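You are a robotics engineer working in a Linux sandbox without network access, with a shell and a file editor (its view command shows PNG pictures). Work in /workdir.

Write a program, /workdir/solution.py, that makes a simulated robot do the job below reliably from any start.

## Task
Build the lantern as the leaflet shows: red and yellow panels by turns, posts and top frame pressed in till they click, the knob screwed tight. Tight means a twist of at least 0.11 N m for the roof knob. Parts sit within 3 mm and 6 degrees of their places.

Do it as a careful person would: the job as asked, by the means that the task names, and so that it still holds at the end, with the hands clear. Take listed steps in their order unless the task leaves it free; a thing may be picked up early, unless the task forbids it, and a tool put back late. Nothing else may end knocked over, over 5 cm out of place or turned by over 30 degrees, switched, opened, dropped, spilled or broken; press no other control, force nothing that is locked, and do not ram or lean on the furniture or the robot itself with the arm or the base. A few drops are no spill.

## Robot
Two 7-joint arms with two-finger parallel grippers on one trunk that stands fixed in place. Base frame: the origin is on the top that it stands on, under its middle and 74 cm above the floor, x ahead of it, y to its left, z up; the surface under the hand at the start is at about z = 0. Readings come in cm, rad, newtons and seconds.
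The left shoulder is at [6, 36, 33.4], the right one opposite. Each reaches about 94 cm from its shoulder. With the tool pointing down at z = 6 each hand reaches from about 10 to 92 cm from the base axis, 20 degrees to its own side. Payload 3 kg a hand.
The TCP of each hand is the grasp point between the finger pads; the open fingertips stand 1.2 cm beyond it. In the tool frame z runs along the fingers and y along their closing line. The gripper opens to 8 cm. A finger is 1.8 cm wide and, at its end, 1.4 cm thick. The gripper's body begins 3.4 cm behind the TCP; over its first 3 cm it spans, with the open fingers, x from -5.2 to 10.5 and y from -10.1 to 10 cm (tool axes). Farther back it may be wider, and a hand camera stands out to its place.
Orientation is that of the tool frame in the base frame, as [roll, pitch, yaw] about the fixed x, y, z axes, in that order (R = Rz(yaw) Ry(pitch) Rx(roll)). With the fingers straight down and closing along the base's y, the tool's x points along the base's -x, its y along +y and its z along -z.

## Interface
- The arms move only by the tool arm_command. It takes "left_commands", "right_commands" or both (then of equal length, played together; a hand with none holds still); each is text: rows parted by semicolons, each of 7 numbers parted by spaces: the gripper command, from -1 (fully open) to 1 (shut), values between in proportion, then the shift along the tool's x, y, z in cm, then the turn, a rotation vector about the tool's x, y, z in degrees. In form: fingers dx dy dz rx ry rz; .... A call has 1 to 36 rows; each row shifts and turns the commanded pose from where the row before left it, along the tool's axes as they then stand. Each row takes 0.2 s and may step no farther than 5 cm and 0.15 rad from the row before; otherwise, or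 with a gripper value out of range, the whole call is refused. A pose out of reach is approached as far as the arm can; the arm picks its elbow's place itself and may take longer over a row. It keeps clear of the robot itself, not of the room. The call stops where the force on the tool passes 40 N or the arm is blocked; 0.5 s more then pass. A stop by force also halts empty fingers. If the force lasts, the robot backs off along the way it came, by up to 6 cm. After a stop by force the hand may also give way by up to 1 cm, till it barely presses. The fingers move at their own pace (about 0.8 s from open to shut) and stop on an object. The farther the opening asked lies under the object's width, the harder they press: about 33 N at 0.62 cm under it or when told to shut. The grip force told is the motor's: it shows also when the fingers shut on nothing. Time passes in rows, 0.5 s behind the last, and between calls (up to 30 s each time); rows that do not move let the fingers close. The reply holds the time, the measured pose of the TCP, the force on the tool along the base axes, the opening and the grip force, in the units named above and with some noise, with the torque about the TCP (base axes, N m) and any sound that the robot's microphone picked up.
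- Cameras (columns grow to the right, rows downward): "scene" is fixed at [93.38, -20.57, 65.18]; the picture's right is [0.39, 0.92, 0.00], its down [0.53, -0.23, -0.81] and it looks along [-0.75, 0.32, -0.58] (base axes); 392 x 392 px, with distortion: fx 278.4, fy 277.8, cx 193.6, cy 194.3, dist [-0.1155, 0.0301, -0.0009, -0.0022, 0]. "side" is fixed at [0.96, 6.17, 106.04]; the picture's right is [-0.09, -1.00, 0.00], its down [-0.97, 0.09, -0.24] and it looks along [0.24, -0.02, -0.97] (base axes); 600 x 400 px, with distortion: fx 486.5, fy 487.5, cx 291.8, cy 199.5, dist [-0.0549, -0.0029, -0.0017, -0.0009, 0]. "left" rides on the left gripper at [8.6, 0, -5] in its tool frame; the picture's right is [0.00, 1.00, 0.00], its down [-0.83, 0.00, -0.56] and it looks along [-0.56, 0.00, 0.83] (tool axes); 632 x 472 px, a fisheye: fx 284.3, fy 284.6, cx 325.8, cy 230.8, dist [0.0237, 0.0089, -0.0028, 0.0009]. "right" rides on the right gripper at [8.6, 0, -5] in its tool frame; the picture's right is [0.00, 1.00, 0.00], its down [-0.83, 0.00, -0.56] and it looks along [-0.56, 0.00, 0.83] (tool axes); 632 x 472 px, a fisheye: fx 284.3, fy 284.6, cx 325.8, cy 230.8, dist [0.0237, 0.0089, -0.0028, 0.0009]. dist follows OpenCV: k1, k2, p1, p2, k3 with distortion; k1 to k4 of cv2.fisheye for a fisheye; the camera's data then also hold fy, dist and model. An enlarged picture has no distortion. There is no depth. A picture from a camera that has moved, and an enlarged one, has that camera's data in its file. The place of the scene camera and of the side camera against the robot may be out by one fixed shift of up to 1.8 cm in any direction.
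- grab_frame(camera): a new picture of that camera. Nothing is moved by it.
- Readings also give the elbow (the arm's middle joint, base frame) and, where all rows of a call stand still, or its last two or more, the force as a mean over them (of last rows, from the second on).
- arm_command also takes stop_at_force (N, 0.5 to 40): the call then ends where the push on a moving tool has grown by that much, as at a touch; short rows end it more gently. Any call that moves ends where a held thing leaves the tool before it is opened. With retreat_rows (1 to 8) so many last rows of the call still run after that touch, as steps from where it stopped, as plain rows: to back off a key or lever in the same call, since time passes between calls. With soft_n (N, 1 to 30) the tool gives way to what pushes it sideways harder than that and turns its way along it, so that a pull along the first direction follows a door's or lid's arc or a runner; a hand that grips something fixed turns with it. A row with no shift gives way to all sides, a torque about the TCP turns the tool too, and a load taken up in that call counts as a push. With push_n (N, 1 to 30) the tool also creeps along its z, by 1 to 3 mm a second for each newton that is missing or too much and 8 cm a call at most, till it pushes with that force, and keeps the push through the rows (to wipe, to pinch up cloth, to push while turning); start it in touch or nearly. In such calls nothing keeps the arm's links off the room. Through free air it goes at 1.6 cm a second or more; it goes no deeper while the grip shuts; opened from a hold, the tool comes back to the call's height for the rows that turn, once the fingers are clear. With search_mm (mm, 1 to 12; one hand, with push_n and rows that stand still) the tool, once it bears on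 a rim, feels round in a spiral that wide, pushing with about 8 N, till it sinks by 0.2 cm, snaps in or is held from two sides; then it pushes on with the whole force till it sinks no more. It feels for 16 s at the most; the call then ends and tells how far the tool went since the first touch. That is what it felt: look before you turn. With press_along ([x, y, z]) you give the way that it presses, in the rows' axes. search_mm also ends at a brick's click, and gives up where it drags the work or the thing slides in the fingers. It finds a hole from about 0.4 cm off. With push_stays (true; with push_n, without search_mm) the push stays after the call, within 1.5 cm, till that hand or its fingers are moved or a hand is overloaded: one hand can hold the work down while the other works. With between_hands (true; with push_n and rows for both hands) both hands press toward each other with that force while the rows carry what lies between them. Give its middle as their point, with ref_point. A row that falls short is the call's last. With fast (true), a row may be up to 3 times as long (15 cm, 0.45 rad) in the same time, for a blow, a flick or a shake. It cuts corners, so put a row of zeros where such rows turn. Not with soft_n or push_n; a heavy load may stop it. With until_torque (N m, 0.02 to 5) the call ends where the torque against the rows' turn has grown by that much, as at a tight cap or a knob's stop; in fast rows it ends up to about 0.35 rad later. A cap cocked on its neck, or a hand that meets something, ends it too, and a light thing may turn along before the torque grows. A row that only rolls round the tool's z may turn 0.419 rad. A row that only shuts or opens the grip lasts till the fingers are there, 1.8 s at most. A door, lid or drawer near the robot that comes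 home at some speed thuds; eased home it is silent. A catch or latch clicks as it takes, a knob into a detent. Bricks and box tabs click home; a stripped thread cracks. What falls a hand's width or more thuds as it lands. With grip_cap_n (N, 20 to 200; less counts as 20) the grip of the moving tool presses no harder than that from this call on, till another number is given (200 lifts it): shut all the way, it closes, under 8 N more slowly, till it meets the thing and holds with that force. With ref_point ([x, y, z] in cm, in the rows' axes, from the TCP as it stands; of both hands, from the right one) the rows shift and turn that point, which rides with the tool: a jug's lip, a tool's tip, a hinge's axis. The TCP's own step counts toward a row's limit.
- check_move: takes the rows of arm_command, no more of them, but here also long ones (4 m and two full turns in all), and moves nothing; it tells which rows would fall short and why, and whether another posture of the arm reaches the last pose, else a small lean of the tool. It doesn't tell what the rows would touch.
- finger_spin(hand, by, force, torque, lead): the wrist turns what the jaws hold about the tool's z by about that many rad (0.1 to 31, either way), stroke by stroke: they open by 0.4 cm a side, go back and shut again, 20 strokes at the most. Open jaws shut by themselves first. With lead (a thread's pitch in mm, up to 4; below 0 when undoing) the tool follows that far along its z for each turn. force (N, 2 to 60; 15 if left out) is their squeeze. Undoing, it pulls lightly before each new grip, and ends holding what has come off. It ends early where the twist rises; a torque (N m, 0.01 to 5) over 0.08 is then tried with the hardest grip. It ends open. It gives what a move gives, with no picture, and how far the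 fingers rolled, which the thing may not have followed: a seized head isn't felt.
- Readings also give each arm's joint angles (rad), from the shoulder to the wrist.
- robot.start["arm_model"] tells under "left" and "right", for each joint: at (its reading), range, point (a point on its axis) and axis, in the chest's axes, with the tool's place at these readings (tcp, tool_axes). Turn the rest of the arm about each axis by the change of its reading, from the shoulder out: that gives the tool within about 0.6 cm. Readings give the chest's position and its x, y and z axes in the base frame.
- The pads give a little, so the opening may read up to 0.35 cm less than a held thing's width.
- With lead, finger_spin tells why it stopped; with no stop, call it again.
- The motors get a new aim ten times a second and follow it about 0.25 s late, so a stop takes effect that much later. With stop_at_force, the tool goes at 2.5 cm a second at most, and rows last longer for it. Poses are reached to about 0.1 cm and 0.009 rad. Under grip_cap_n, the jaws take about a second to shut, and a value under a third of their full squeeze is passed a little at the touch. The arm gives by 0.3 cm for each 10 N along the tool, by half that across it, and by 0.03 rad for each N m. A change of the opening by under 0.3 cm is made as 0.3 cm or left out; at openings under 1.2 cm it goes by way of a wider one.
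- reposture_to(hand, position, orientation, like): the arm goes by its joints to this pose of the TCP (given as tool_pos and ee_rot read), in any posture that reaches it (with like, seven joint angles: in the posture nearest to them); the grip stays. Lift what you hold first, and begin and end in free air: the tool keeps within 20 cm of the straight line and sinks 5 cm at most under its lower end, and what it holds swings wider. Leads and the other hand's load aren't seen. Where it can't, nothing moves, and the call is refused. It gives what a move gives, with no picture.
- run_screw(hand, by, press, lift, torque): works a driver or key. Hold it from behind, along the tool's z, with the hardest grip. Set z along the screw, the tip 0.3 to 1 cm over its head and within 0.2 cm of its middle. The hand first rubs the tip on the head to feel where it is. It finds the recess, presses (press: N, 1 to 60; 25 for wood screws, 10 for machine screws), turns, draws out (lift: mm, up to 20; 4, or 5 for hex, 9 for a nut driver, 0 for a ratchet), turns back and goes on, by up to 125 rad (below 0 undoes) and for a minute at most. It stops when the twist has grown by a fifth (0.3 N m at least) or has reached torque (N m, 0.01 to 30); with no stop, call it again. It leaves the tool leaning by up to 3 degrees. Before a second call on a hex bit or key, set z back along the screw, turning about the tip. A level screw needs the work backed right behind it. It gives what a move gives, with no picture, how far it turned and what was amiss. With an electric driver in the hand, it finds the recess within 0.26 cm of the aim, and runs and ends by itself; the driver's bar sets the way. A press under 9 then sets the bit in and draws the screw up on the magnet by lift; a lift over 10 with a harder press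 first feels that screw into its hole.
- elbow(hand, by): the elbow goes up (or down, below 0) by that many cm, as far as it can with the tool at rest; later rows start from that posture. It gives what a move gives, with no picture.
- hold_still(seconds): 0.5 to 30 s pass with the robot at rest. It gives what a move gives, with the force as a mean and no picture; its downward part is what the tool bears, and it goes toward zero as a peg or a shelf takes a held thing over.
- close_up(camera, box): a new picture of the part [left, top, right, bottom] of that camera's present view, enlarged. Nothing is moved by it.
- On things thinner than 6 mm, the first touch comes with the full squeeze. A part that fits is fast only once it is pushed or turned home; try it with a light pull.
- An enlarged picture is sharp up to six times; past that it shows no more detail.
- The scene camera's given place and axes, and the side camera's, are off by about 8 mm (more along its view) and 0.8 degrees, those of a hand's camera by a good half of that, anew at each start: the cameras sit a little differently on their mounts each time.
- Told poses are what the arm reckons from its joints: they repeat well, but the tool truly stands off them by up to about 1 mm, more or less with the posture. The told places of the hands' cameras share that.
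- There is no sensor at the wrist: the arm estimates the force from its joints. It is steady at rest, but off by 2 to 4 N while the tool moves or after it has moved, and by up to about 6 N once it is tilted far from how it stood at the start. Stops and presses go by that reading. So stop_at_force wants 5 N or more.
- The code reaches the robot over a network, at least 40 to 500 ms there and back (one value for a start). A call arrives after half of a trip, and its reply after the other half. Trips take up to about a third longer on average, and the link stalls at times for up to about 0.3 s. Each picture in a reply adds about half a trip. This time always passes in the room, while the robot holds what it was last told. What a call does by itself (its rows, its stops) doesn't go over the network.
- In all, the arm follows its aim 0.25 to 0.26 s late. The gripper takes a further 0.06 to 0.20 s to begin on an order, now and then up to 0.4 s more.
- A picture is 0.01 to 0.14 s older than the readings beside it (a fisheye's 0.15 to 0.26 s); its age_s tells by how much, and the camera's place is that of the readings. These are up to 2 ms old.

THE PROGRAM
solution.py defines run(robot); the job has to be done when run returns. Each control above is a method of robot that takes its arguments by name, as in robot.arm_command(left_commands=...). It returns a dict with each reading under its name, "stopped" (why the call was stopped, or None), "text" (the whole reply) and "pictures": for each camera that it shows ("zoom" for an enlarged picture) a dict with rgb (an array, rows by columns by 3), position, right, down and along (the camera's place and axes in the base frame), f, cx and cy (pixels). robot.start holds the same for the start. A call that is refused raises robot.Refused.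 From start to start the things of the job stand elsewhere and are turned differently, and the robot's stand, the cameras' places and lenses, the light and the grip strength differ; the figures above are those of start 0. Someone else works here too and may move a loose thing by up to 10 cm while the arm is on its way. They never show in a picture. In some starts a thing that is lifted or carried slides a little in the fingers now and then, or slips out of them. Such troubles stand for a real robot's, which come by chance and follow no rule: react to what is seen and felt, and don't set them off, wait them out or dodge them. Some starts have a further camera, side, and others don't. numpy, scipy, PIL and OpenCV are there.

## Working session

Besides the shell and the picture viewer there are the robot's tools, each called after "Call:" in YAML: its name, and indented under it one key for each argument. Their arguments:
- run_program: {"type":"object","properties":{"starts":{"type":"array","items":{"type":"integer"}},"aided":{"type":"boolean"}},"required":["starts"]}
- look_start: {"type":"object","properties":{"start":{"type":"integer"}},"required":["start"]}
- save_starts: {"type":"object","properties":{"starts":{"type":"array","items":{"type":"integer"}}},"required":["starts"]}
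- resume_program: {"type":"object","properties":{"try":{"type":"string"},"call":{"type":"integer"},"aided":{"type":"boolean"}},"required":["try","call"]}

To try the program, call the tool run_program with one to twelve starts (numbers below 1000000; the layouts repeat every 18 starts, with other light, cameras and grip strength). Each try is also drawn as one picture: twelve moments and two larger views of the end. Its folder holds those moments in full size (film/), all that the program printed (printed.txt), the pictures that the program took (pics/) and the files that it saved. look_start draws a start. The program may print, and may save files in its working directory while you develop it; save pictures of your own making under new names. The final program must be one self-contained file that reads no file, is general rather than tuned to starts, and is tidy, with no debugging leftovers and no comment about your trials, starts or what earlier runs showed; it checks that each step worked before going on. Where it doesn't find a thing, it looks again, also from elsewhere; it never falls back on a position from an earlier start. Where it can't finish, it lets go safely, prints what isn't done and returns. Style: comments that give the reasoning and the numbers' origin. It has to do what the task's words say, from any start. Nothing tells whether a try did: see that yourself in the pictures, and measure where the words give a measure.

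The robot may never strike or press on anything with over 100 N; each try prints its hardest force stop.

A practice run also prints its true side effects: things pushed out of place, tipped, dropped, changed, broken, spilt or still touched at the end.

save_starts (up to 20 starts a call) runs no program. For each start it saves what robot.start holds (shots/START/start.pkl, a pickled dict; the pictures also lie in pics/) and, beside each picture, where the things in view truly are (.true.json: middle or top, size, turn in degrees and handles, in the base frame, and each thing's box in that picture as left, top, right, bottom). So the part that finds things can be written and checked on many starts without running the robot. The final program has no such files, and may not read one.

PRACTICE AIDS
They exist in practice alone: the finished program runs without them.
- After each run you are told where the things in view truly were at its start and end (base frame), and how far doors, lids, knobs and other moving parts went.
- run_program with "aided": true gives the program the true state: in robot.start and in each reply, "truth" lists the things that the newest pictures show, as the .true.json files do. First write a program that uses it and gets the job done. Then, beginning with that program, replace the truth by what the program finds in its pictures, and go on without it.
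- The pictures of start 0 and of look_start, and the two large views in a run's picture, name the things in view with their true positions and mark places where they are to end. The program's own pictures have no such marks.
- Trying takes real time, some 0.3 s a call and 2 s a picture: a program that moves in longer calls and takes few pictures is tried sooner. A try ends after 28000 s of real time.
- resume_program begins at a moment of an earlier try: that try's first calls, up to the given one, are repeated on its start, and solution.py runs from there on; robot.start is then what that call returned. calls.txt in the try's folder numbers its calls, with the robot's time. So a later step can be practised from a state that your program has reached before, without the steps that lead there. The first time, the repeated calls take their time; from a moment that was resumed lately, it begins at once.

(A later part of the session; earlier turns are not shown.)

```bash
cd /workdir; cat src/6_planner.py
```

```text
# ------------------------------------------------------------------------------------------------
# Choosing arms, grips and routes
# ------------------------------------------------------------------------------------------------

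class Unfinished(Exception):
    """The job can't go on."""


class Setback(Exception):
    """A step went wrong, and is to be tried again after a new look."""


# One way to move a part: the arm, the tool's pose at the pick, the part's pose in the tool frame,
# the part's width and the jaws' opening, the part's pose at the goal, and its seat on the base
# (None if it is only set down).
Way = namedtuple("Way", "arm tool hold width opening goal seat")

LOOK_DISTANCE = 7.0     # a part is measured from this far before its grip
FINGER_ROOM = 0.6       # beside the part, for each open finger


def crowding(gap, least, ample):
    """A cost that is 0 with an ample gap, rises to 3 at the least allowed, and is infinite below."""
    return np.where(gap < least, np.inf, 3 * np.clip((ample - gap) / (ample - least), 0, 1) ** 2)


def squared(pose):
    """A lying round part's pose, spun about its own axis till its y is level."""
    if abs(pose[2, 2]) > 0.9:
        return pose
    level = unit(np.cross(UP, pose[:3, 2]))
    out = pose.copy()
    out[:3, :2] = np.c_[np.cross(level, pose[:3, 2]), level]
    return out


class Planner:
    def __init__(self, arms, table):
        self.arms, self.table = arms, table
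        self.busy = set(arms)       # the arms that aren't parked

    def obstacles(self, *without):
        """Things that have been seen only from afar may stand 0.5 cm off."""
        return np.vstack([MAST] + [thing.spheres + [0, 0, 0, 0.5 * (not thing.known)]
                                   for thing in self.table.things if thing not in without])

    def costs(self, arm, tools, width, obstacles):
        """How awkward each tool pose is; infinite where it can't be taken."""
        costs = np.full(len(tools), np.inf)
        keep = np.flatnonzero((tools[:, 2, 2] < 0.1)
                              & (lowest(tools, width) > self.table.floor(tools[:, :3, 3]) - 0.03))
        if not len(keep):
            return costs
        strain, _, links = arm.postures(tools[keep])
        # The robot keeps its wrists about 18 cm from its pedestals' axes, but not its fingers or cameras.
        clear = cdist(links[:, :3].reshape(-1, 3), PEDESTALS[:, :3]).reshape(len(keep), -1).min(1)
        strain += 3 * np.clip((23 - clear) / 6, 0, 1.6) ** 2
        strain += crowding(hand_gaps(tools[keep], width, PEDESTALS), 1.2, 5.0)
        strain += 0.04 * np.maximum(0, length(tools[keep, :2, 3] - arm.shoulder[:2]) - 45)
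        keep, links, strain = (values[np.isfinite(strain)] for values in (keep, links, strain))
        if not len(keep):
            return costs
        tall = obstacles[obstacles[:, 2] > 4]
        room = (cdist(links.reshape(-1, 3), tall[:, :3]) - tall[:, 3]).min(1).reshape(len(keep), -1)
        room = np.minimum(room, links[..., 2] - 1.5).min(1) - 6.0       # the links' radius
        lean = np.arccos(np.clip(-tools[keep, 2, 2], -1, 1))
        costs[keep] = (strain + 1.0 * lean ** 2 + 1.0 * lean + crowding(room, 0.0, 5.0)
                       + crowding(hand_gaps(tools[keep], width, obstacles), 0.15, 1.3))
        return costs

    # ---- routes

    def room_along(self, poses, load):
        """The least gap on a path for the hand and for its load, a (thing, hold) pair or None."""
        poses = subdivided(poses, 3, 10)
        obstacles = np.vstack([self.obstacles(load and load[0]), PEDESTALS])
        gaps = [hand_gaps(poses, OPEN, obstacles).min()]
        if load:
            gaps += [sphere_gap(moved_balls(pose @ load[1], load[0].kind.spheres), obstacles) for pose in poses]
        return min(gaps)

    def ways_out(self, arm, pose, height, load):
        """Paths from the pose up and out into the open, where the hand is free to turn; the
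        roomiest first. Beside a pedestal the hand may have to rise only a little, or to back off
        along its fingers, so as to pass under the shoulder."""
        paths = []
        for rise, back in ((height, 0), (11, 0), (3, 9), (7, 0), (3, 4), (0, 4), (0, 0))[:5 if load else 7]:
            lifted = raised(pose, np.clip(height - pose[2, 3], 0, rise))
            clear = lifted @ shift(0, 0, -back)
            x, y, z = clear[:3, 3]
            outside = clear.copy()
            outside[:3, 3] = np.clip(x, 32, 52), arm.side * np.clip(arm.side * y, -18, 66), max(z, height)
            paths.append([lifted, clear, outside] if back else [lifted, outside])
            if pose[0, 3] > 24:
                return paths
        rooms = np.array([min(3.0, self.room_along(path, load)) for path in paths])
        return [paths[k] for k in np.argsort(-rooms, kind="stable")[:4] if rooms[k] > min(0.8, rooms.max() - 0.1)]

    def routes(self, arm, start, goal, load=None):
        """Routes at the least height that keeps 2 cm clear on the way across. At 26 cm a held post
        passes over the standing ones, and the fingers over the knob."""
        roll = arm.reading("joint angles")[6] if np.allclose(start, arm.pose) else None
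        for height in (26, 32, 40):
            outs, backs = (self.ways_out(arm, end, height, load) for end in (start, goal))
            if self.room_along([outs[0][-1], *arm.swing(outs[0][-1], backs[0][-1], roll)], load) > 2.0:
                break
        return [[*out, *arm.swing(out[-1], back[-1], roll), *back[-2::-1], goal] for out in outs for back in backs][:8]

    def route(self, arm, goal, load=None):
        """The first route from where the arm stands that the robot confirms, or None."""
        return next((path for path in self.routes(arm, arm.pose, goal, load) if arm.reaches(path)), None)

    def use(self, arm):
        """Parks the other arm out at its own side."""
        for other in self.busy - {arm}:
            self.travel(other, shift(32, 64 * other.side, 38) @ downward(45 * other.side))
            self.busy.remove(other)

    def travel(self, arm, goal, load=None):
        path = self.route(arm, goal, load)
        stopped = arm.follow(path) if path else "out of reach"
        if stopped == "out of reach":
            # The elbow has wandered into a corner; going by the joints, high up, undoes that.
            note("REPOSTURE", arm.link.readings["text"][:200])  #DEV
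            outs = self.ways_out(arm, arm.pose, 38, load)
            arm.follow(next((out for out in outs if arm.reaches(out)), outs[0]))
            if arm.pose[2, 3] > 33:
                arm.reposture(self.ways_out(arm, goal, 38, load)[0][-1])
            path = self.route(arm, goal, load)
            stopped = arm.follow(path) if path else stopped
        note("travel", arm.name, describe(goal), step_between(arm.pose, goal), stopped)  #DEV
        if stopped or not arm.is_at(goal):
            raise Setback(f"the {arm.name} arm didn't get through")

    def go(self, arm, goal):
        self.use(arm)
        self.busy.add(arm)
        self.travel(arm, goal)

    def aside(self, arm, tool, distance, load=None):
        """The tool pose moved along the closing line, to the easier side."""
        sides = np.array([shift(*unit(tool[:3, 1] * [1, 1, 0]) * way * distance) @ tool for way in (-1, 1)])
        costs = self.costs(arm, sides, OPEN, self.obstacles(load))
        return sides[np.argmin(np.minimum(costs, 50) + 0.02 * length(sides[:, :3, 3] - arm.shoulder))]

    def first_reachable(self, options):
        """Goes to the cheapest of (cost, arm, tool pose) that the robot can reach; returns the arm."""
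        for cost, arm, tool in sorted(options, key=lambda option: option[0])[:12]:
            self.use(arm)
            if np.isfinite(cost) and self.route(arm, tool):
                self.go(arm, tool)
                return arm
        raise Setback("no place to look from")

    def go_and_see(self, thing, earlier):
        """Brings a hand camera to where it sees the thing freely, from another side than before."""
        sight = unit(np.array([-0.35, 0.0, 1.0]))       # in the tool frame; it passes the fingers
        near = 16 + np.ptp(thing.spheres[:, :3], axis=0).max()
        tools = np.array([downward(yaw, pitch) for yaw in range(0, 360, 30) for pitch in (-15, 0, 20, 45, 65)] * 2)
        distances = np.repeat([near, near + 10], len(tools) // 2)
        eyes = thing.middle - distances[:, None] * (tools[:, :3, :3] @ sight)
        tools[:, :3, 3] = eyes - tools[:, :3, :3] @ self.arms[0].camera[:3, 3]
        blockers = np.vstack([self.obstacles(thing), PEDESTALS])
        blockers = blockers[length(blockers[:, :3] - thing.middle) < near + 20]
        costs = 0.1 * (distances - near) + 12 * np.array([hidden(eye, thing.spheres[:, :3], blockers).mean() for eye in eyes])
        costs += crowding(hand_gaps(tools, OPEN, self.obstacles()), 2.5, 5.0)
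        for view in earlier:
            costs += [0.15 * max(0, 40 - angle_between(eye - thing.middle, view.eye - thing.middle)) for eye in eyes]
        options = []
        for arm in self.arms:
            total = costs + self.costs(arm, tools, OPEN, self.obstacles()) + (arm not in self.busy)
            options += [(cost, arm, tool) for cost, tool in zip(total, tools)]
        return self.first_reachable(options)

    # ---- grips and goals

    def picks(self, thing):
        """Ways to take the thing, with their costs; they have no goal yet."""
        kind, obstacles = thing.kind, self.obstacles(thing)
        pose = thing.pose if kind.period else squared(thing.pose)
        # A light part that lies free turns into line as the jaws close, so they may come askew.
        slews = (0, -15, 15, -30, 30) if kind in (KNOB, POST) and abs(pose[2, 2]) < 0.3 else (0,)
        found = []
        for grip, slew in itertools.product(kind.grips, slews):
            opening = min(OPEN, max(1.4, grip.width + 2 * FINGER_ROOM + 0.06 * abs(slew)))
            turned = shift(*thing.middle) @ turn("z", slew) @ shift(*-thing.middle) @ pose
            tilts = np.arange(-130, 131, 10)
            tools = np.array([turned @ turn("z", spin) @ grip.frame @ downward(0, tilt)
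                              for tilt in tilts for spin in grip.spins])
            # A low part is taken as deep as the top under it lets the fingertips go.
            lift = np.maximum(0, self.table.floor(tools[:, :3, 3]) + 0.15 - lowest(tools, opening))
            tools[:, 2, 3] += np.minimum(lift, 1.05)
            fits = np.flatnonzero((lift < 1.25) & (np.abs(tools[:, 2, 1]) < 0.35) & (tools[:, 2, 2] < 0.1))
            fits = fits[hand_gaps(tools[fits], opening, thing.spheres) > 0.1]
            if not len(fits):
                continue
            gaps = [hand_gaps(np.array([backed(tool, distance) for tool in tools[fits]]), opening, obstacles)
                    for distance in (2.0, 4.5, LOOK_DISTANCE)]
            on_the_way = crowding(np.min(gaps, axis=0), 0.15, 0.6)
            for arm in self.arms:
                costs = np.full(len(tools), np.inf)
                costs[fits] = self.costs(arm, tools[fits], opening, obstacles) + on_the_way
                costs += grip.cost + lift + abs(slew) / 12 + 0.3 * (arm not in self.busy)
                for row in np.arange(len(tools)).reshape(len(tilts), -1):
                    found += [(costs[k], Way(arm, tools[k], inverse(tools[k]) @ turned, grip.width, opening, None, None))
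                              for k in row[np.argsort(costs[row])[:4]] if np.isfinite(costs[k])]
        return found

    def goals(self, thing, seats):
        """Where the thing may go, as (cost, pose, seat). Setting it down for a new grip costs extra."""
        kind, base = thing.kind, self.table.lantern.pose
        goals = [(0.0, base @ seat, seat) for seat in seats]
        extra = 6.0 + 6 * thing.set_down
        if kind in self.table.stands:
            others = self.table.spheres(thing)
            stands = [stand for stand in self.table.stands[kind]
                      if sphere_gap(moved_balls(stand, kind.spheres), others) > 0.3]
            # Those farthest from the robot leave the most grips open.
            goals += [(extra + 0.7 * k, stand, None) for k, stand in enumerate(sorted(stands, key=lambda s: -s[0, 3])[:2])]
        for spot in self.free_spots(thing) if kind not in (FRAME, ROOF) else ():
            if kind not in self.table.stands:
                # The knob stands up by itself from 20 degrees; it would tip only from 33.
                goals += [(extra + lean / 10, shift(*spot) @ shift(0, 0, 0.86 * np.sin(np.radians(lean))) @ turn("z", yaw)
                           @ turn("y", lean), None) for lean in ((0, 10, 20) if kind is KNOB else (0,))
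                          for yaw in (range(0, 360, 30) if lean else (0,))]
            if thing.pose[2, 2] < 0.5:
                goals += [(extra + 6, shift(*spot) @ turn("z", yaw) @ kind.rests[1], None) for yaw in range(0, 360, 30)]
        return goals

    def free_spots(self, thing):
        """The roomiest flat spot before each arm."""
        spots = self.table.spots((28, 47), (-54, 55), 3)
        obstacles = self.obstacles(thing)
        room = (cdist(spots[:, :2], obstacles[:, :2]) - obstacles[:, 3])
        merit = np.minimum(room.min(1), 9) + 0.3 * np.minimum(room[:, obstacles[:, 2] > 3].min(1), 20)
        merit -= 0.05 * length(np.abs(spots[:, :2]) - (40, 25))
        return [spots[np.argmax(np.where(side * spots[:, 1] > 0, merit, -np.inf))] for side in (-1, 1)]

    def places(self, thing, way, goals):
        """The way completed by each of its best goals, with their costs."""
        kind, options = thing.kind, []
        for cost, pose, seat in goals:
            upright = pose[2, 2] > 0.999
            for spin in range(0, 360, kind.period or 15) if upright else (0, 180):
                spun = turn("z", spin)
                options.append((cost, pose @ spun, None if seat is None else seat @ spun))
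        tools = np.array([pose for _, pose, _ in options]) @ inverse(way.hold)
        costs = self.costs(way.arm, tools, max(1.4, way.width + 2 * FINGER_ROOM), self.obstacles(thing))
        costs += [cost for cost, _, _ in options]
        final = np.array([seat is not None for _, _, seat in options])
        if kind is KNOB:
            # It is screwed on by turning about the tool's axis.
            costs[final & (tools[:, 2, 2] > -0.996)] = np.inf
        costs[(np.abs(tools[:, 2, 1]) > 0.2) | (lowest(tools, way.width) < 0.1 + self.table.floor(tools[:, :3, 3]))] = np.inf
        best = [k for group in (final, ~final) for k in np.flatnonzero(group)[np.argsort(costs[group])[:4]]]
        return [(costs[k], way._replace(goal=options[k][1], seat=options[k][2])) for k in best if np.isfinite(costs[k])]

    def delivers(self, thing, way, approach):
        """Whether the robot can go on from the end of the approach to the way's goal."""
        paths = self.routes(way.arm, approach[-1], way.goal @ inverse(way.hold), (thing, way.hold))
        return any(way.arm.reaches(approach + path) for path in paths)

    def choose(self, thing, seats):
        """The cheapest way to move the thing that the robot confirms, or None. Goals are worked out
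        only for the picks that come to the front of the queue."""
        goals, order = self.goals(thing, seats), itertools.count()
        queue = [(cost, next(order), 0, way) for cost, way in self.picks(thing)]
        heapq.heapify(queue)
        refused = []        # tool poses that the robot can't reach; those like them are put off
        while queue and len(refused) < 40:
            cost, _, delay, way = heapq.heappop(queue)
            arm, ends = way.arm, [way.tool] + ([] if way.goal is None else [way.goal @ inverse(way.hold)])
            apart = [length(step_between(end, pose) * [0.1, 0.1, 0.1, 1, 1, 1])
                     for other, pose in refused + 3 * thing.failed if other is arm for end in ends]
            doubt = 0.7 * sum(gap < 0.45 for gap in apart)
            if min(apart, default=1) < 1e-6:
                continue
            if doubt > delay:
                heapq.heappush(queue, (cost + doubt - delay, next(order), doubt, way))
            elif way.goal is None:
                for extra, whole in self.places(thing, way, goals):
                    heapq.heappush(queue, (cost + extra, next(order), delay, whole))
            else:
                self.use(arm)
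                paths = (path + [way.tool] for path in self.routes(arm, arm.pose, backed(way.tool, LOOK_DISTANCE)))
                approach = next((path for path in paths if arm.reaches(path)), None)
                if approach and self.delivers(thing, way, approach):
                    note("WAY", round(cost, 1), arm.name, describe(way.tool), "->", describe(ends[1]), way.seat is not None, way.width)  #DEV
                    return way
                note(" way?", round(cost, 1), arm.name, describe(way.tool), "->", describe(ends[1]), bool(approach), arm.link.readings["text"][:170])  #DEV
                refused.append((arm, ends[bool(approach)]))
        return None

    def still_fits(self, thing, way):
        """Whether the hand has room at the goal with the hold as it has turned out."""
        tool = way.goal @ inverse(way.hold)
        return np.isfinite(self.costs(way.arm, tool[None], way.width + 0.4, self.obstacles(thing))[0])

    def choose_again(self, thing, way, seats):
        """A new goal for a thing that has shifted in the fingers."""
        for _, whole in sorted(self.places(thing, way, self.goals(thing, seats)), key=lambda option: option[0]):
            if self.delivers(thing, whole, [way.arm.pose]):
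                return whole
        return None
```

```bash
cd /workdir; sed -n 1,270p src/7_job.py
```

```text
# ------------------------------------------------------------------------------------------------
# Looking
# ------------------------------------------------------------------------------------------------

SEEN = 0.3          # colour score; true finds reach 0.35 to 0.9
CONFIRMED = 0.45    # share of edges; true fits reach 0.65 to 0.95

# Tool poses (x, y, z, yaw) from which the left camera overlooks the table; the right one's are
# their mirror images. The first three are always taken; the others serve a wider search.
OUTLOOKS = [(38, 34, 36, -15), (38, 29, 36, -90), (34, 24, 36, -175),
            (32, 10, 30, -180), (36, 52, 34, -150), (50, 36, 34, 0)]


def around(point, radius=13):
    """The area in which a thing is sought first: it may have been moved by 10 cm."""
    return [(middle - radius, middle + radius) for middle in point[:2]]


class Eyes:
    """Finds and measures things with the hand cameras, and keeps the table up to date."""

    def __init__(self, arms, table, planner):
        self.arms, self.table, self.planner = arms, table, planner

    def robot_parts(self, arm):
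        """What of the robot may stand in this arm's pictures, besides its own fingers."""
        return np.vstack([PEDESTALS, MAST] + [other.spheres for other in self.arms if other is not arm])

    def glance(self, arm, load=NO_BALLS):
        view = arm.glance(np.vstack([self.robot_parts(arm), load]))
        if arm.table is not None:
            view.colours = colour_maps(view, arm.table)
        return view

    def zoom(self, arm, spheres, margin=0.5):
        corners = spheres[:, None, :3] + (spheres[:, None, 3:] + margin) * np.vstack([np.eye(3), -np.eye(3)])
        view = arm.zoom(corners.reshape(-1, 3), self.robot_parts(arm))
        view.colours = colour_maps(view, arm.table)
        return view

    def measure(self, kind, pose, views, sigma, without, load=NO_BALLS):
        """Fits a pose, leaving out the edges that the load and all things but one hide."""
        spheres = np.vstack([self.table.spheres(without), load])
        spheres = spheres[length(spheres[:, :3] - pose[:3, 3]) < 35] * [1, 1, 1, 0.85]
        found, fit = fit_pose(kind, pose, views, sigma, spheres)
        overlay(kind, pose, found, fit, views, sigma, spheres)  #DEV
        return found, fit

    def outlook(self, arm, x, y, z, yaw):
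        self.planner.go(arm, shift(x, y * arm.side, z) @ downward(yaw * arm.side))
        arm.rest()
        return self.glance(arm)

    def survey(self):
        """Finds everything, and calibrates the cameras on the way."""
        for arm in self.arms:
            arm.follow([raised(arm.pose, max(0, 37 - arm.pose[2, 3]))])
        views = {}
        for arm in self.arms:
            views[arm] = [self.outlook(arm, *place) for place in OUTLOOKS[:3]]
            arm.table = table_chroma(views[arm])
            for view in views[arm]:
                view.colours = colour_maps(view, arm.table)
        every = [view for arm in self.arms for view in views[arm]]
        self.find_large_things(every)
        for arm in reversed(self.arms):
            self.calibrate(arm)
            for view in views[arm]:
                view.remount(arm.mount)
        base = self.table.lantern.pose
        self.find_large_things(every)
        self.table.lantern.pose, self.table.lantern.known = base, True
        self.table.read_racks(every)
        for kind in (HOLDER, KNOB, CANDLE):
            pose, score = self.table.find(kind, every, rests=kind.rests[:2 if kind is KNOB else 1])
            note("found", kind.name, describe(pose), score)  #DEV
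            self.table.things.append(Thing(kind, pose))

    def find_large_things(self, views):
        """The trays lie to either side and the leaflet at the back, all squarely to the robot."""
        self.table.things, square, base = [], (-10, 0, 10), Lantern()
        for kind, area, yaws in ((TRAY, [(15, 55), (0, 55)], square), (TRAY, [(15, 55), (-55, 0)], square),
                                 (LEAFLET, [(50, 90), (-30, 30)], square), (ROOF, Table.AREA, None),
                                 (base, Table.AREA, None), (FRAME, Table.AREA, None)):
            pose, score = self.table.find(kind, views, area, kind.rests[:1], yaws)
            note("found", kind.name, describe(pose), score)  #DEV
            if score < SEEN / 2:
                raise Setback(f"the {kind.name} wasn't found")
            self.table.things.append(Thing(kind, pose, known=kind in (TRAY, LEAFLET)))
        self.table.lantern = self.table.of(base)[0]

    def calibrate(self, arm):
        """Finds how the camera truly sits on the hand, from the base seen from four sides.

        The base's height is known. A mount error moves the base's apparent place round with the
        hand's yaw, and the far picture tells an error of angle from one of place."""
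        base, views, apparent = self.table.lantern, [], []
        for yaw, height, aside in ((-180, 20, (2, 0)), (-90, 14, (0, 0)), (-90, 34, (0, 22)), (0, 17, (-3, 0))):
            x, y = base.pose[:2, 3]
            self.planner.go(arm, shift(x + aside[0], y + aside[1] * arm.side, height) @ downward(yaw * arm.side))
            arm.rest()
            view = self.zoom(arm, base.spheres, 1.5)
            pose, _ = self.table.search(BASE, [view], base).refine(base.pose[None], spread(0.8, 0.5, 0, 3))
            pose, fit = self.measure(BASE, pose, [view], spread(0.4, 0.8, 0.5, 2), base)
            if fit.share < CONFIRMED:
                raise Setback("the base isn't where it was seen")
            views.append(view)
            apparent.append(pose)

        def placing(values, view):
            return (inverse(view.told @ nudged(np.eye(4), values[:6]))
                    @ nudged(base.pose, [*values[6:8], 0, 0, 0, values[8]]))

        def misses(values):
            holes = circle(6, 2.25, 6)
            return np.concatenate([values / doubt] + [
                (view.pixels(apply(placing(values, view), holes)) - view.project(apply(pose, holes))).ravel()
                for view, pose in zip(views, apparent)])

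        doubt = np.r_[spread(0.6, 0.6, 0.5, 0.5), 2, 2, 0.1]
        rough = least_squares(misses, np.zeros(9)).x
        fit = fit_edges(BASE, views, lambda step, view: placing(rough + step, view),
                        np.r_[spread(0.1, 0.1, 0.25, 0.25), 0.1, 0.1, 0.01])
        values = rough + fit.step
        note("mount", arm.name, values, fit.share, fit.doubt)  #DEV
        if fit.share < 0.65:
            raise Setback("the base moved while the camera was calibrated")
        arm.mount = values[:6]
        base.pose = nudged(base.pose, [*values[6:8], 0, 0, 0, values[8]])

    def inspect(self, thing):
        """Measures a thing from two sides, and notes whether it is there. Returns the whole pictures."""
        kind, wholes, zooms = thing.kind, [], []
        for _ in range(2):
            arm = self.planner.go_and_see(thing, zooms)
            arm.rest()
            wholes.append(self.glance(arm))
            pose, score = self.table.find(kind, wholes, around(thing.middle), without=[thing])
            note("inspect", kind.name, describe(pose), score)  #DEV
            if score < SEEN / 2:
                return wholes
            thing.found_at(pose)
            zooms.append(self.zoom(arm, thing.spheres, 1.5))
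        search = self.table.search(kind, zooms, thing)
        # Colours hardly tell a small part's rests apart, so each likely one is tried on the edges.
        found = [search.best(self.table.spots(*around(thing.middle, 2.5), 0.5), [rest]) for rest in kind.rests]
        fits = [self.measure(kind, level @ twin, zooms, spread(0.3, 0.08, 0.7, 5), thing)
                for level, score in found if score > max(other for _, other in found) - 0.3
                for twin in (STANDING, *kind.twins)]
        pose, fit = max(fits, key=lambda entry: entry[1].count * entry[1].share * (1 if entry[0][2, 2] > -0.5 else 0.85))
        if fit.share < 0.7:
            # It may lie on a rim or on another thing.
            askew, _ = search.refine(pose[None], spread(0.5, 0.6, 8, 8), 10)
            askew, better = self.measure(kind, askew, zooms, spread(0.3, 0.3, 4, 4), thing)
            if better.share > fit.share + 0.15:
                pose, fit = askew, better
        thing.found_at(pose)
        thing.known = fit.share > CONFIRMED and search.scores(pose[None])[0] > SEEN / 2
        return wholes

    def locate(self, thing):
        """Looks where the thing should be, then over the whole table from more and more places.
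        Returns whether it was found."""
        places = [(arm, place) for place in OUTLOOKS for arm in self.arms]
        places.sort(key=lambda entry: entry[0].side * thing.middle[1] < 0)
        views = self.inspect(thing)
        while places and not thing.known:
            views += [self.outlook(arm, *place) for arm, place in places[:3]]
            del places[:3]
            pose, score = self.table.find(thing.kind, views, without=[thing])
            note("search", thing.kind.name, describe(pose), score)  #DEV
            if score > SEEN:
                thing.found_at(pose)
                views += self.inspect(thing)
        return thing.known

    def sight_loose(self, arm, thing):
        """A last look before the grip: the thing's pose as this arm's own camera has it."""
        kind = thing.kind
        view = self.zoom(arm, thing.spheres, 1.0)
        if self.table.racked(thing):
            # It can lean a little in its stand, a panel only sideways.
            sigma = np.r_[0.35, 0.35, 0.05, np.radians([1.5, 0.3 if kind.period else 1.5, 1.5])]
            pose, fit = self.measure(Upper(kind, 1.7), thing.pose, [view], sigma, thing)
        else:
            pose, fit = self.measure(kind, thing.pose, [view], spread(0.25, 0.05, 0.5, 2), thing)
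        if fit.share < CONFIRMED:
            raise Setback(f"the {kind.name} isn't where it was")
        return pose

    def sight_hold(self, arm, kind, hold):
        """The held part's pose in the tool frame. The jaws centre it, but it may have slid along them."""
        tool, fits = arm.pose, []
        view = self.zoom(arm, moved_balls(tool @ hold, kind.spheres))
        for sigma in (np.r_[0.12, 0.06, 0.1, np.radians([0.4, 1.2, 1.5])],
                      np.r_[0.5, 0.06, 0.6, np.radians([0.4, 6, 4])]):
            fit = fit_edges(kind, [view], lambda step, _: inverse(view.pose) @ tool @ nudged(STANDING, step) @ hold,
                            sigma)
            fits.append((fit.share, nudged(STANDING, fit.step) @ hold))
            overlay(kind, tool @ hold, tool @ fits[-1][1], fit, [view], sigma, NO_BALLS, "hold")  #DEV
            if fit.share > 0.8:
                break
        tight, wide = fits[0], fits[-1]
        return wide[1] if wide[0] > max(tight[0] + 0.08, CONFIRMED) else tight[1]

    def sight_lantern(self, arm, held, load):
        """Measures the lantern afresh, since it stands loose and each push may shift it."""
        lantern = self.table.lantern
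        spheres = lantern.spheres
        view = self.zoom(arm, spheres[spheres[:, 2] > lantern.kind.shown[0][1][2, 3]])
        pose, fit = self.measure(lantern.kind, lantern.pose, [view], spread(0.2, 0.08, 0.2, 1.5), held, load)
        lantern.known = fit.share > CONFIRMED and fit.count > 25
        if not lantern.known:
            pose, score = self.table.find(lantern.kind, [self.glance(arm, load)], around(lantern.middle),
                                          without=[lantern, held])
            note("lantern?", describe(pose), score)  #DEV
            if score < SEEN:
                return
        lantern.found_at(pose)

    def sight_seated(self, arm, thing):
        """The pose of a part that has been let go in its seat, or None if it isn't there."""
        kind, sunk = thing.kind, thing.kind.fitting.depth * (thing.pose[2, 3] < BASE.top)
        sigma = np.r_[0.1, 0.05, 0.1, np.radians([3, 0.3, 0.5])] if kind.period else spread(0.12, 0.25, 1, 1)
        pose, fit = self.measure(Upper(kind, sunk), thing.pose, [self.zoom(arm, thing.spheres)], sigma, thing)
        return pose if fit.share > CONFIRMED and length(pose[:3, 3] - thing.pose[:3, 3]) < 0.6 else None


# ------------------------------------------------------------------------------------------------
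# Handling
# ------------------------------------------------------------------------------------------------

# The knob sinks 0.64 cm on a thread of 1 mm pitch. It is twisted to twice the 0.11 N m asked for,
# as the wrist's torque is known only to about 0.1 N m.
THREAD_DEPTH, THREAD_TURN, TWIST = 0.64, 2250, 0.22


class Builder:
    def __init__(self, robot):
        self.link, self.table = Link(robot), Table()
        self.arms = [Arm(self.link, "left"), Arm(self.link, "right")]
        self.planner = Planner(self.arms, self.table)
        self.eyes = Eyes(self.arms, self.table, self.planner)
        self.held = None        # the way of the part that is in a hand

    def pick(self, thing, way):
        """Takes the thing up. Its pose stays that of the place it came from."""
        arm, kind = way.arm, thing.kind
        arm.fingers = -1.0
        look = backed(way.tool, LOOK_DISTANCE)
        # From right above its grip, a panel would be seen edge-on.
        self.planner.go(arm, self.planner.aside(arm, look, 5) if way.width < 0.5 else look)
        arm.rest()
        pose = self.eyes.sight_loose(arm, thing)
        tool = pose @ inverse(thing.pose) @ way.tool
        thing.pose = pose
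        if self.table.racked(thing):
            self.table.remember_stand(thing)
        arm.fingers = 1 - way.opening / 4
        arm.follow([backed(tool, LOOK_DISTANCE), backed(tool, 4.5)], stop_at_force=12)
        arm.settle(backed(tool, 4.5), 0.08)
        arm.follow([tool], stop_at_force=12)
        if length(arm.pose[:3, 3] - tool[:3, 3]) > 0.35:
            raise Setback(f"the hand met something on its way to the {kind.name}")
        arm.settle(tool, 0.08)
        off = (inverse(arm.pose) @ tool)[:3, 3] * [1, 0, 1]
        arm.set_width(0)
        note("gripped", kind.name, arm.width, off)  #DEV
        if not max(0.12, way.width - 0.45) < arm.width < way.width + 0.5:
```

```bash
cd /workdir; sed -n 271,530p src/7_job.py
```

```text
            arm.set_width(way.opening)
            raise Setback(f"the {kind.name} wasn't caught")
        thing.pose = tool @ way.hold
        self.held = way._replace(hold=shift(*off) @ way.hold)

    def check_hold(self, thing):
        """Raises a setback if the part has slipped out. It is then sought under the hand."""
        way, kind = self.held, thing.kind
        if way.arm.width < 0.5 * way.width:
            self.held, middle = None, kind.spheres[:, :3].mean(0, keepdims=True)
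            drift = apply(way.arm.pose @ way.hold, middle) - apply(kind.rests[-1], middle)
            thing.pose = shift(*drift[0, :2]) @ kind.rests[-1]
            raise Setback(f"the {kind.name} slipped out")

    def carry(self, thing, goal):
        arm = self.held.arm
        try:
            if length(arm.pose[:2, 3] - goal[:2, 3]) < 5 and length(step_between(arm.pose, goal)[3:]) < 0.15:
                arm.follow([raised(arm.pose, goal[2, 3] - arm.pose[2, 3]), goal])
            else:
                self.planner.travel(arm, goal, (thing, self.held.hold))
            arm.rest()
        finally:
            self.check_hold(thing)

    def aim(self, thing):
        """Hovers by the goal, and measures both the part in the fingers and the lantern."""
        arm, kind, lantern = self.held.arm, thing.kind, self.table.lantern
        for attempt in range(3):
            way = self.held
            hover = raised(way.goal, kind.fitting.hover) @ inverse(way.hold)
            if way.seat is not None and kind in (FRAME, ROOF):
                # These hide the lantern under them, so it is sighted past their side.
                hover = self.planner.aside(arm, raised(hover, 2), 15 + 2 * attempt, thing)
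            elif way.seat is not None and way.width < 0.5:
                # A panel's dark foot shows against the table, but not against the slot and the posts.
                hover = shift(*4 * unit((way.goal - lantern.pose)[:3, 3] * [1, 1, 0])) @ hover
            self.carry(thing, hover)
            self.held = way = way._replace(hold=self.eyes.sight_hold(arm, kind, way.hold))
            if way.seat is None:
                return
            self.eyes.sight_lantern(arm, thing, moved_balls(arm.pose @ way.hold, kind.spheres))
            self.held = way._replace(goal=lantern.pose @ way.seat)
            if lantern.known:
                return
        raise Setback("the lantern can't be made out")

    def lower(self, thing, dither):
        """Lowers the part by feel and presses it home; returns whether it got there."""
        way, fitting, clicks = self.held, thing.kind.fitting, self.link.clicks
        arm, tool = way.arm, shift(*dither) @ way.goal @ inverse(way.hold)
        depth = fitting.depth if way.seat is not None else 1.6 * self.table.is_stand(thing.kind, way.goal)

        def above():
            self.check_hold(thing)
            return arm.pose[2, 3] - tool[2, 3]

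        def home():
            return self.link.clicks > clicks if fitting.clicks and way.seat is not None else abs(above()) < min(0.3, 0.6 * fitting.depth)

        if length(arm.pose[:2, 3] - tool[:2, 3]) > 1.5:
            arm.follow([raised(tool, above())])
        if fitting.hover > depth + 3:
            arm.settle(raised(tool, fitting.hover - 0.5), 0.05)
        if not arm.follow([raised(tool, depth + 0.4)], stop_at_force=8):
            arm.settle(raised(tool, depth + 0.4))
            arm.follow([raised(tool, -0.8)], stop_at_force=8)
        note(" touch", above(), step_between(tool, arm.pose)[:2], arm.reading("contact_force"))  #DEV
        if not home() and -0.3 < above() < depth - 0.12:
            # It has found the chamfer, so a firm push can only bring it home.
            arm.follow([raised(arm.pose, -above() - 1.5)], stop_at_force=fitting.force)
            arm.rest()
            note(" pressed", above(), step_between(tool, arm.pose)[:2], arm.reading("contact_force"), self.link.clicks)  #DEV
        return home()

    def put(self, thing, seats):
        """Brings the held part to its goal and lets go. After two misses it aims a little aside, by
        about the width of the chamfers, each time another way."""
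        arm, kind = self.held.arm, thing.kind
        for dither in [np.zeros(3), np.zeros(3), *circle(0.13, 0, 4, 45)]:
            self.aim(thing)
            if not self.planner.still_fits(thing, self.held):
                self.held = self.planner.choose_again(thing, self.held, seats) or self.held
                self.aim(thing)
            if self.lower(thing, dither):
                break
        else:
            raise Setback(f"the {kind.name} doesn't go in")
        way, tool = self.held, arm.pose
        if kind is KNOB and way.seat is not None:
            way = self.screw(way)
        thing.pose = way.goal
        self.let_go(way)
        if way.seat is None:
            thing.known = self.table.racked(thing)
            thing.set_down += 1
        else:
            if not kind.fitting.clicks and kind is not KNOB:
                self.verify(thing, way, tool)
            self.table.things.remove(thing)
            self.table.lantern.kind = Lantern((*self.table.lantern.kind.parts, (kind, way.seat)))

    def let_go(self, way):
        arm, self.held = way.arm, None
        if way.width < 0.5:
            # A panel tips over against its slot's wall from 1.6 degrees on. Jaws that open by only
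            # 0.16 cm a side keep it under that till it has come to rest.
            arm.set_width(0.62)
            self.link.call("hold_still", seconds=1)
            arm.follow([raised(arm.pose, height) for height in np.arange(0.5, 3.1, 0.5)])
        else:
            arm.set_width(min(OPEN, way.width + 2 * FINGER_ROOM))
            arm.follow([raised(arm.pose, 3)], stop_at_force=12)
        arm.fingers = -1.0 if way.width > 2 else arm.fingers
        arm.follow([raised(arm.pose, LOOK_DISTANCE - 3)])

    def verify(self, thing, way, tool):
        """Looks whether a part that doesn't click sits in its place. A panel that leans is taken
        again with the tool pose it went in with, which sets it upright."""
        arm, panel, missed = way.arm, way.width < 0.5, 0
        for _ in range(5):
            arm.fingers, look = -1.0, raised(tool, LOOK_DISTANCE)
            if panel or missed:
                arm.follow([self.planner.aside(arm, look, 5 + 2 * missed, thing)])
            arm.rest()
            pose = self.eyes.sight_seated(arm, thing)
            if pose is None:
                missed += 1
                if missed == 3:
                    raise Setback(f"the {thing.kind.name} hasn't stayed in its place")
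            elif panel and angle_between(pose[:3, 2], UP) > 2:
                note("  LEANS")  #DEV
                arm.fingers = 1 - 2.4 / 4       # its top may be 0.7 cm aside
                arm.follow([look])
                arm.settle(raised(tool, 4))
                if not arm.follow([tool], stop_at_force=8):
                    arm.set_width(0)
                self.let_go(way)
            else:
                return

    def screw(self, way):
        """Turns the knob down its thread, stroke by stroke, till two strokes running meet a firm
        twist at once. Returns the way with the knob's new seat.

        The hand pushes down as it turns, or the whole lantern would turn along from 0.15 N m on."""
        arm, turned, firm = way.arm, 0.0, 0
        axis, height = shift(*(arm.pose @ way.hold)[:2, 3]), arm.pose[2, 3]
        while firm < 2:
            if turned > THREAD_TURN + 720:
                raise Setback("the knob doesn't get tight")
            room, local = arm.roll_room(), inverse(axis) @ arm.pose
            stroke = [axis @ turn("z", -angle) @ local for angle in np.arange(0, min(room, 238), 7)]
            stopped = arm.follow(stroke, push_n=10, until_torque=TWIST)
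            gained = room - arm.roll_room()
            turned += gained
            firm = firm + 1 if stopped and (gained < 60 or not firm) else 0
            note(" stroke", room, gained, turned, stopped, describe(arm.pose), arm.reading("wrist_torque"), arm.reading("contact_force"), arm.width, [(o["centre"], o["yaw"]) for o in arm.link.readings.get("truth", []) if "base" in o["name"]])  #DEV
            if firm < 2:
                arm.set_width(way.width + 0.8)
                sunk = THREAD_DEPTH * min(1.0, turned / THREAD_TURN)
                arm.roll(arm.roll_room() - 238)
                arm.settle(axis @ shift(0, 0, height - sunk) @ downward(heading(-arm.pose[:3, 0])), 0.06)
                arm.set_width(0)
        seat = raised(way.seat, -THREAD_DEPTH)
        return way._replace(seat=seat, goal=self.table.lantern.pose @ seat)

    def put_back(self, thing):
        """Frees the hand by the one way that is sure to be open: back to where the part came from."""
        self.held = self.held._replace(goal=thing.pose, seat=None)
        try:
            self.put(thing, [])
        except Setback as setback:
            if self.held:
                raise Unfinished(str(setback))

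    def move(self, thing, seats):
        """Moves the thing into one of the seats, or else to a place that allows a better grip.
        Returns False if there is no way to take it."""
        way = None
        try:
            for stray in (self.table.lantern, thing):
                if not stray.known and not self.eyes.locate(stray):
                    raise Unfinished(f"the {stray.kind.name} can't be found")
            way = self.planner.choose(thing, seats)
            if way is None:
                thing.known = False
                return False
            self.pick(thing, way)
            self.put(thing, seats)
        except Setback as setback:
            print(f"Trying again: {setback}.")
            note("SETBACK", setback)  #DEV
            if self.held:
                self.put_back(thing)
            if way:
                thing.failed.append((way.arm, way.tool))
            thing.known = False
        return True

    def install(self, kind, seats):
        """Puts one more part of this kind into one of the seats."""
        free = [seat for seat in seats if not self.table.lantern.kind.has(kind, seat)]
        for _ in range(10):
            # Taking the farthest first frees the racks' far places for those that need a new grip.
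            thing = max(self.table.of(kind), key=lambda t: (not self.table.racked(t) or t.set_down > 0, t.pose[0, 3]))
            note("=====", kind.name, describe(thing.pose), self.link.readings["clock"], "call", self.link.count); checkpoint(self)  #DEV
            if not self.move(thing, free):
                # A small part may stand in the hand's way.
                near = [other for other in self.table.things if other is not thing
                        and other.kind in (HOLDER, CANDLE, KNOB) and length(other.middle - thing.middle) < 22]
                if near:
                    self.move(min(near, key=lambda other: length(other.middle - thing.middle)), [])
            if thing not in self.table.things:
                return
        raise Unfinished(f"the {kind.name} couldn't be put in")

    def survey(self):
        for _ in range(4):
            try:
                return self.eyes.survey()
            except Setback as setback:
                print(f"Looking again: {setback}.")
                note("SETBACK", setback)  #DEV
        raise Unfinished("the parts can't be made out")

    def missing(self):
        """The names of the parts that aren't in yet."""
        built = self.table.lantern.kind if self.table.lantern else Lantern()
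        return [kind.name for kind, seats in STEPS for seat in seats if not built.has(kind, seat)]

    def finish(self):
        """Sets down whatever is still held, by feel, and takes both hands away."""
        if self.held:
            arm = self.held.arm
            arm.follow([raised(arm.pose, -arm.pose[2, 3])], stop_at_force=6)
            self.let_go(self.held)
        try:
            self.planner.use(None)
        except Setback as setback:
            print(f"The hands stay where they are: {setback}.")


def run(robot):
    builder = Builder(robot)
    try:
        builder.survey()
        for kind, seats in STEPS:
            for _ in seats:
                builder.install(kind, seats)
        print("The lantern is built.")
    except Unfinished as reason:
        print(f"Stopped, as {reason}. Not put in: {', '.join(builder.missing())}.")
    builder.finish()
```

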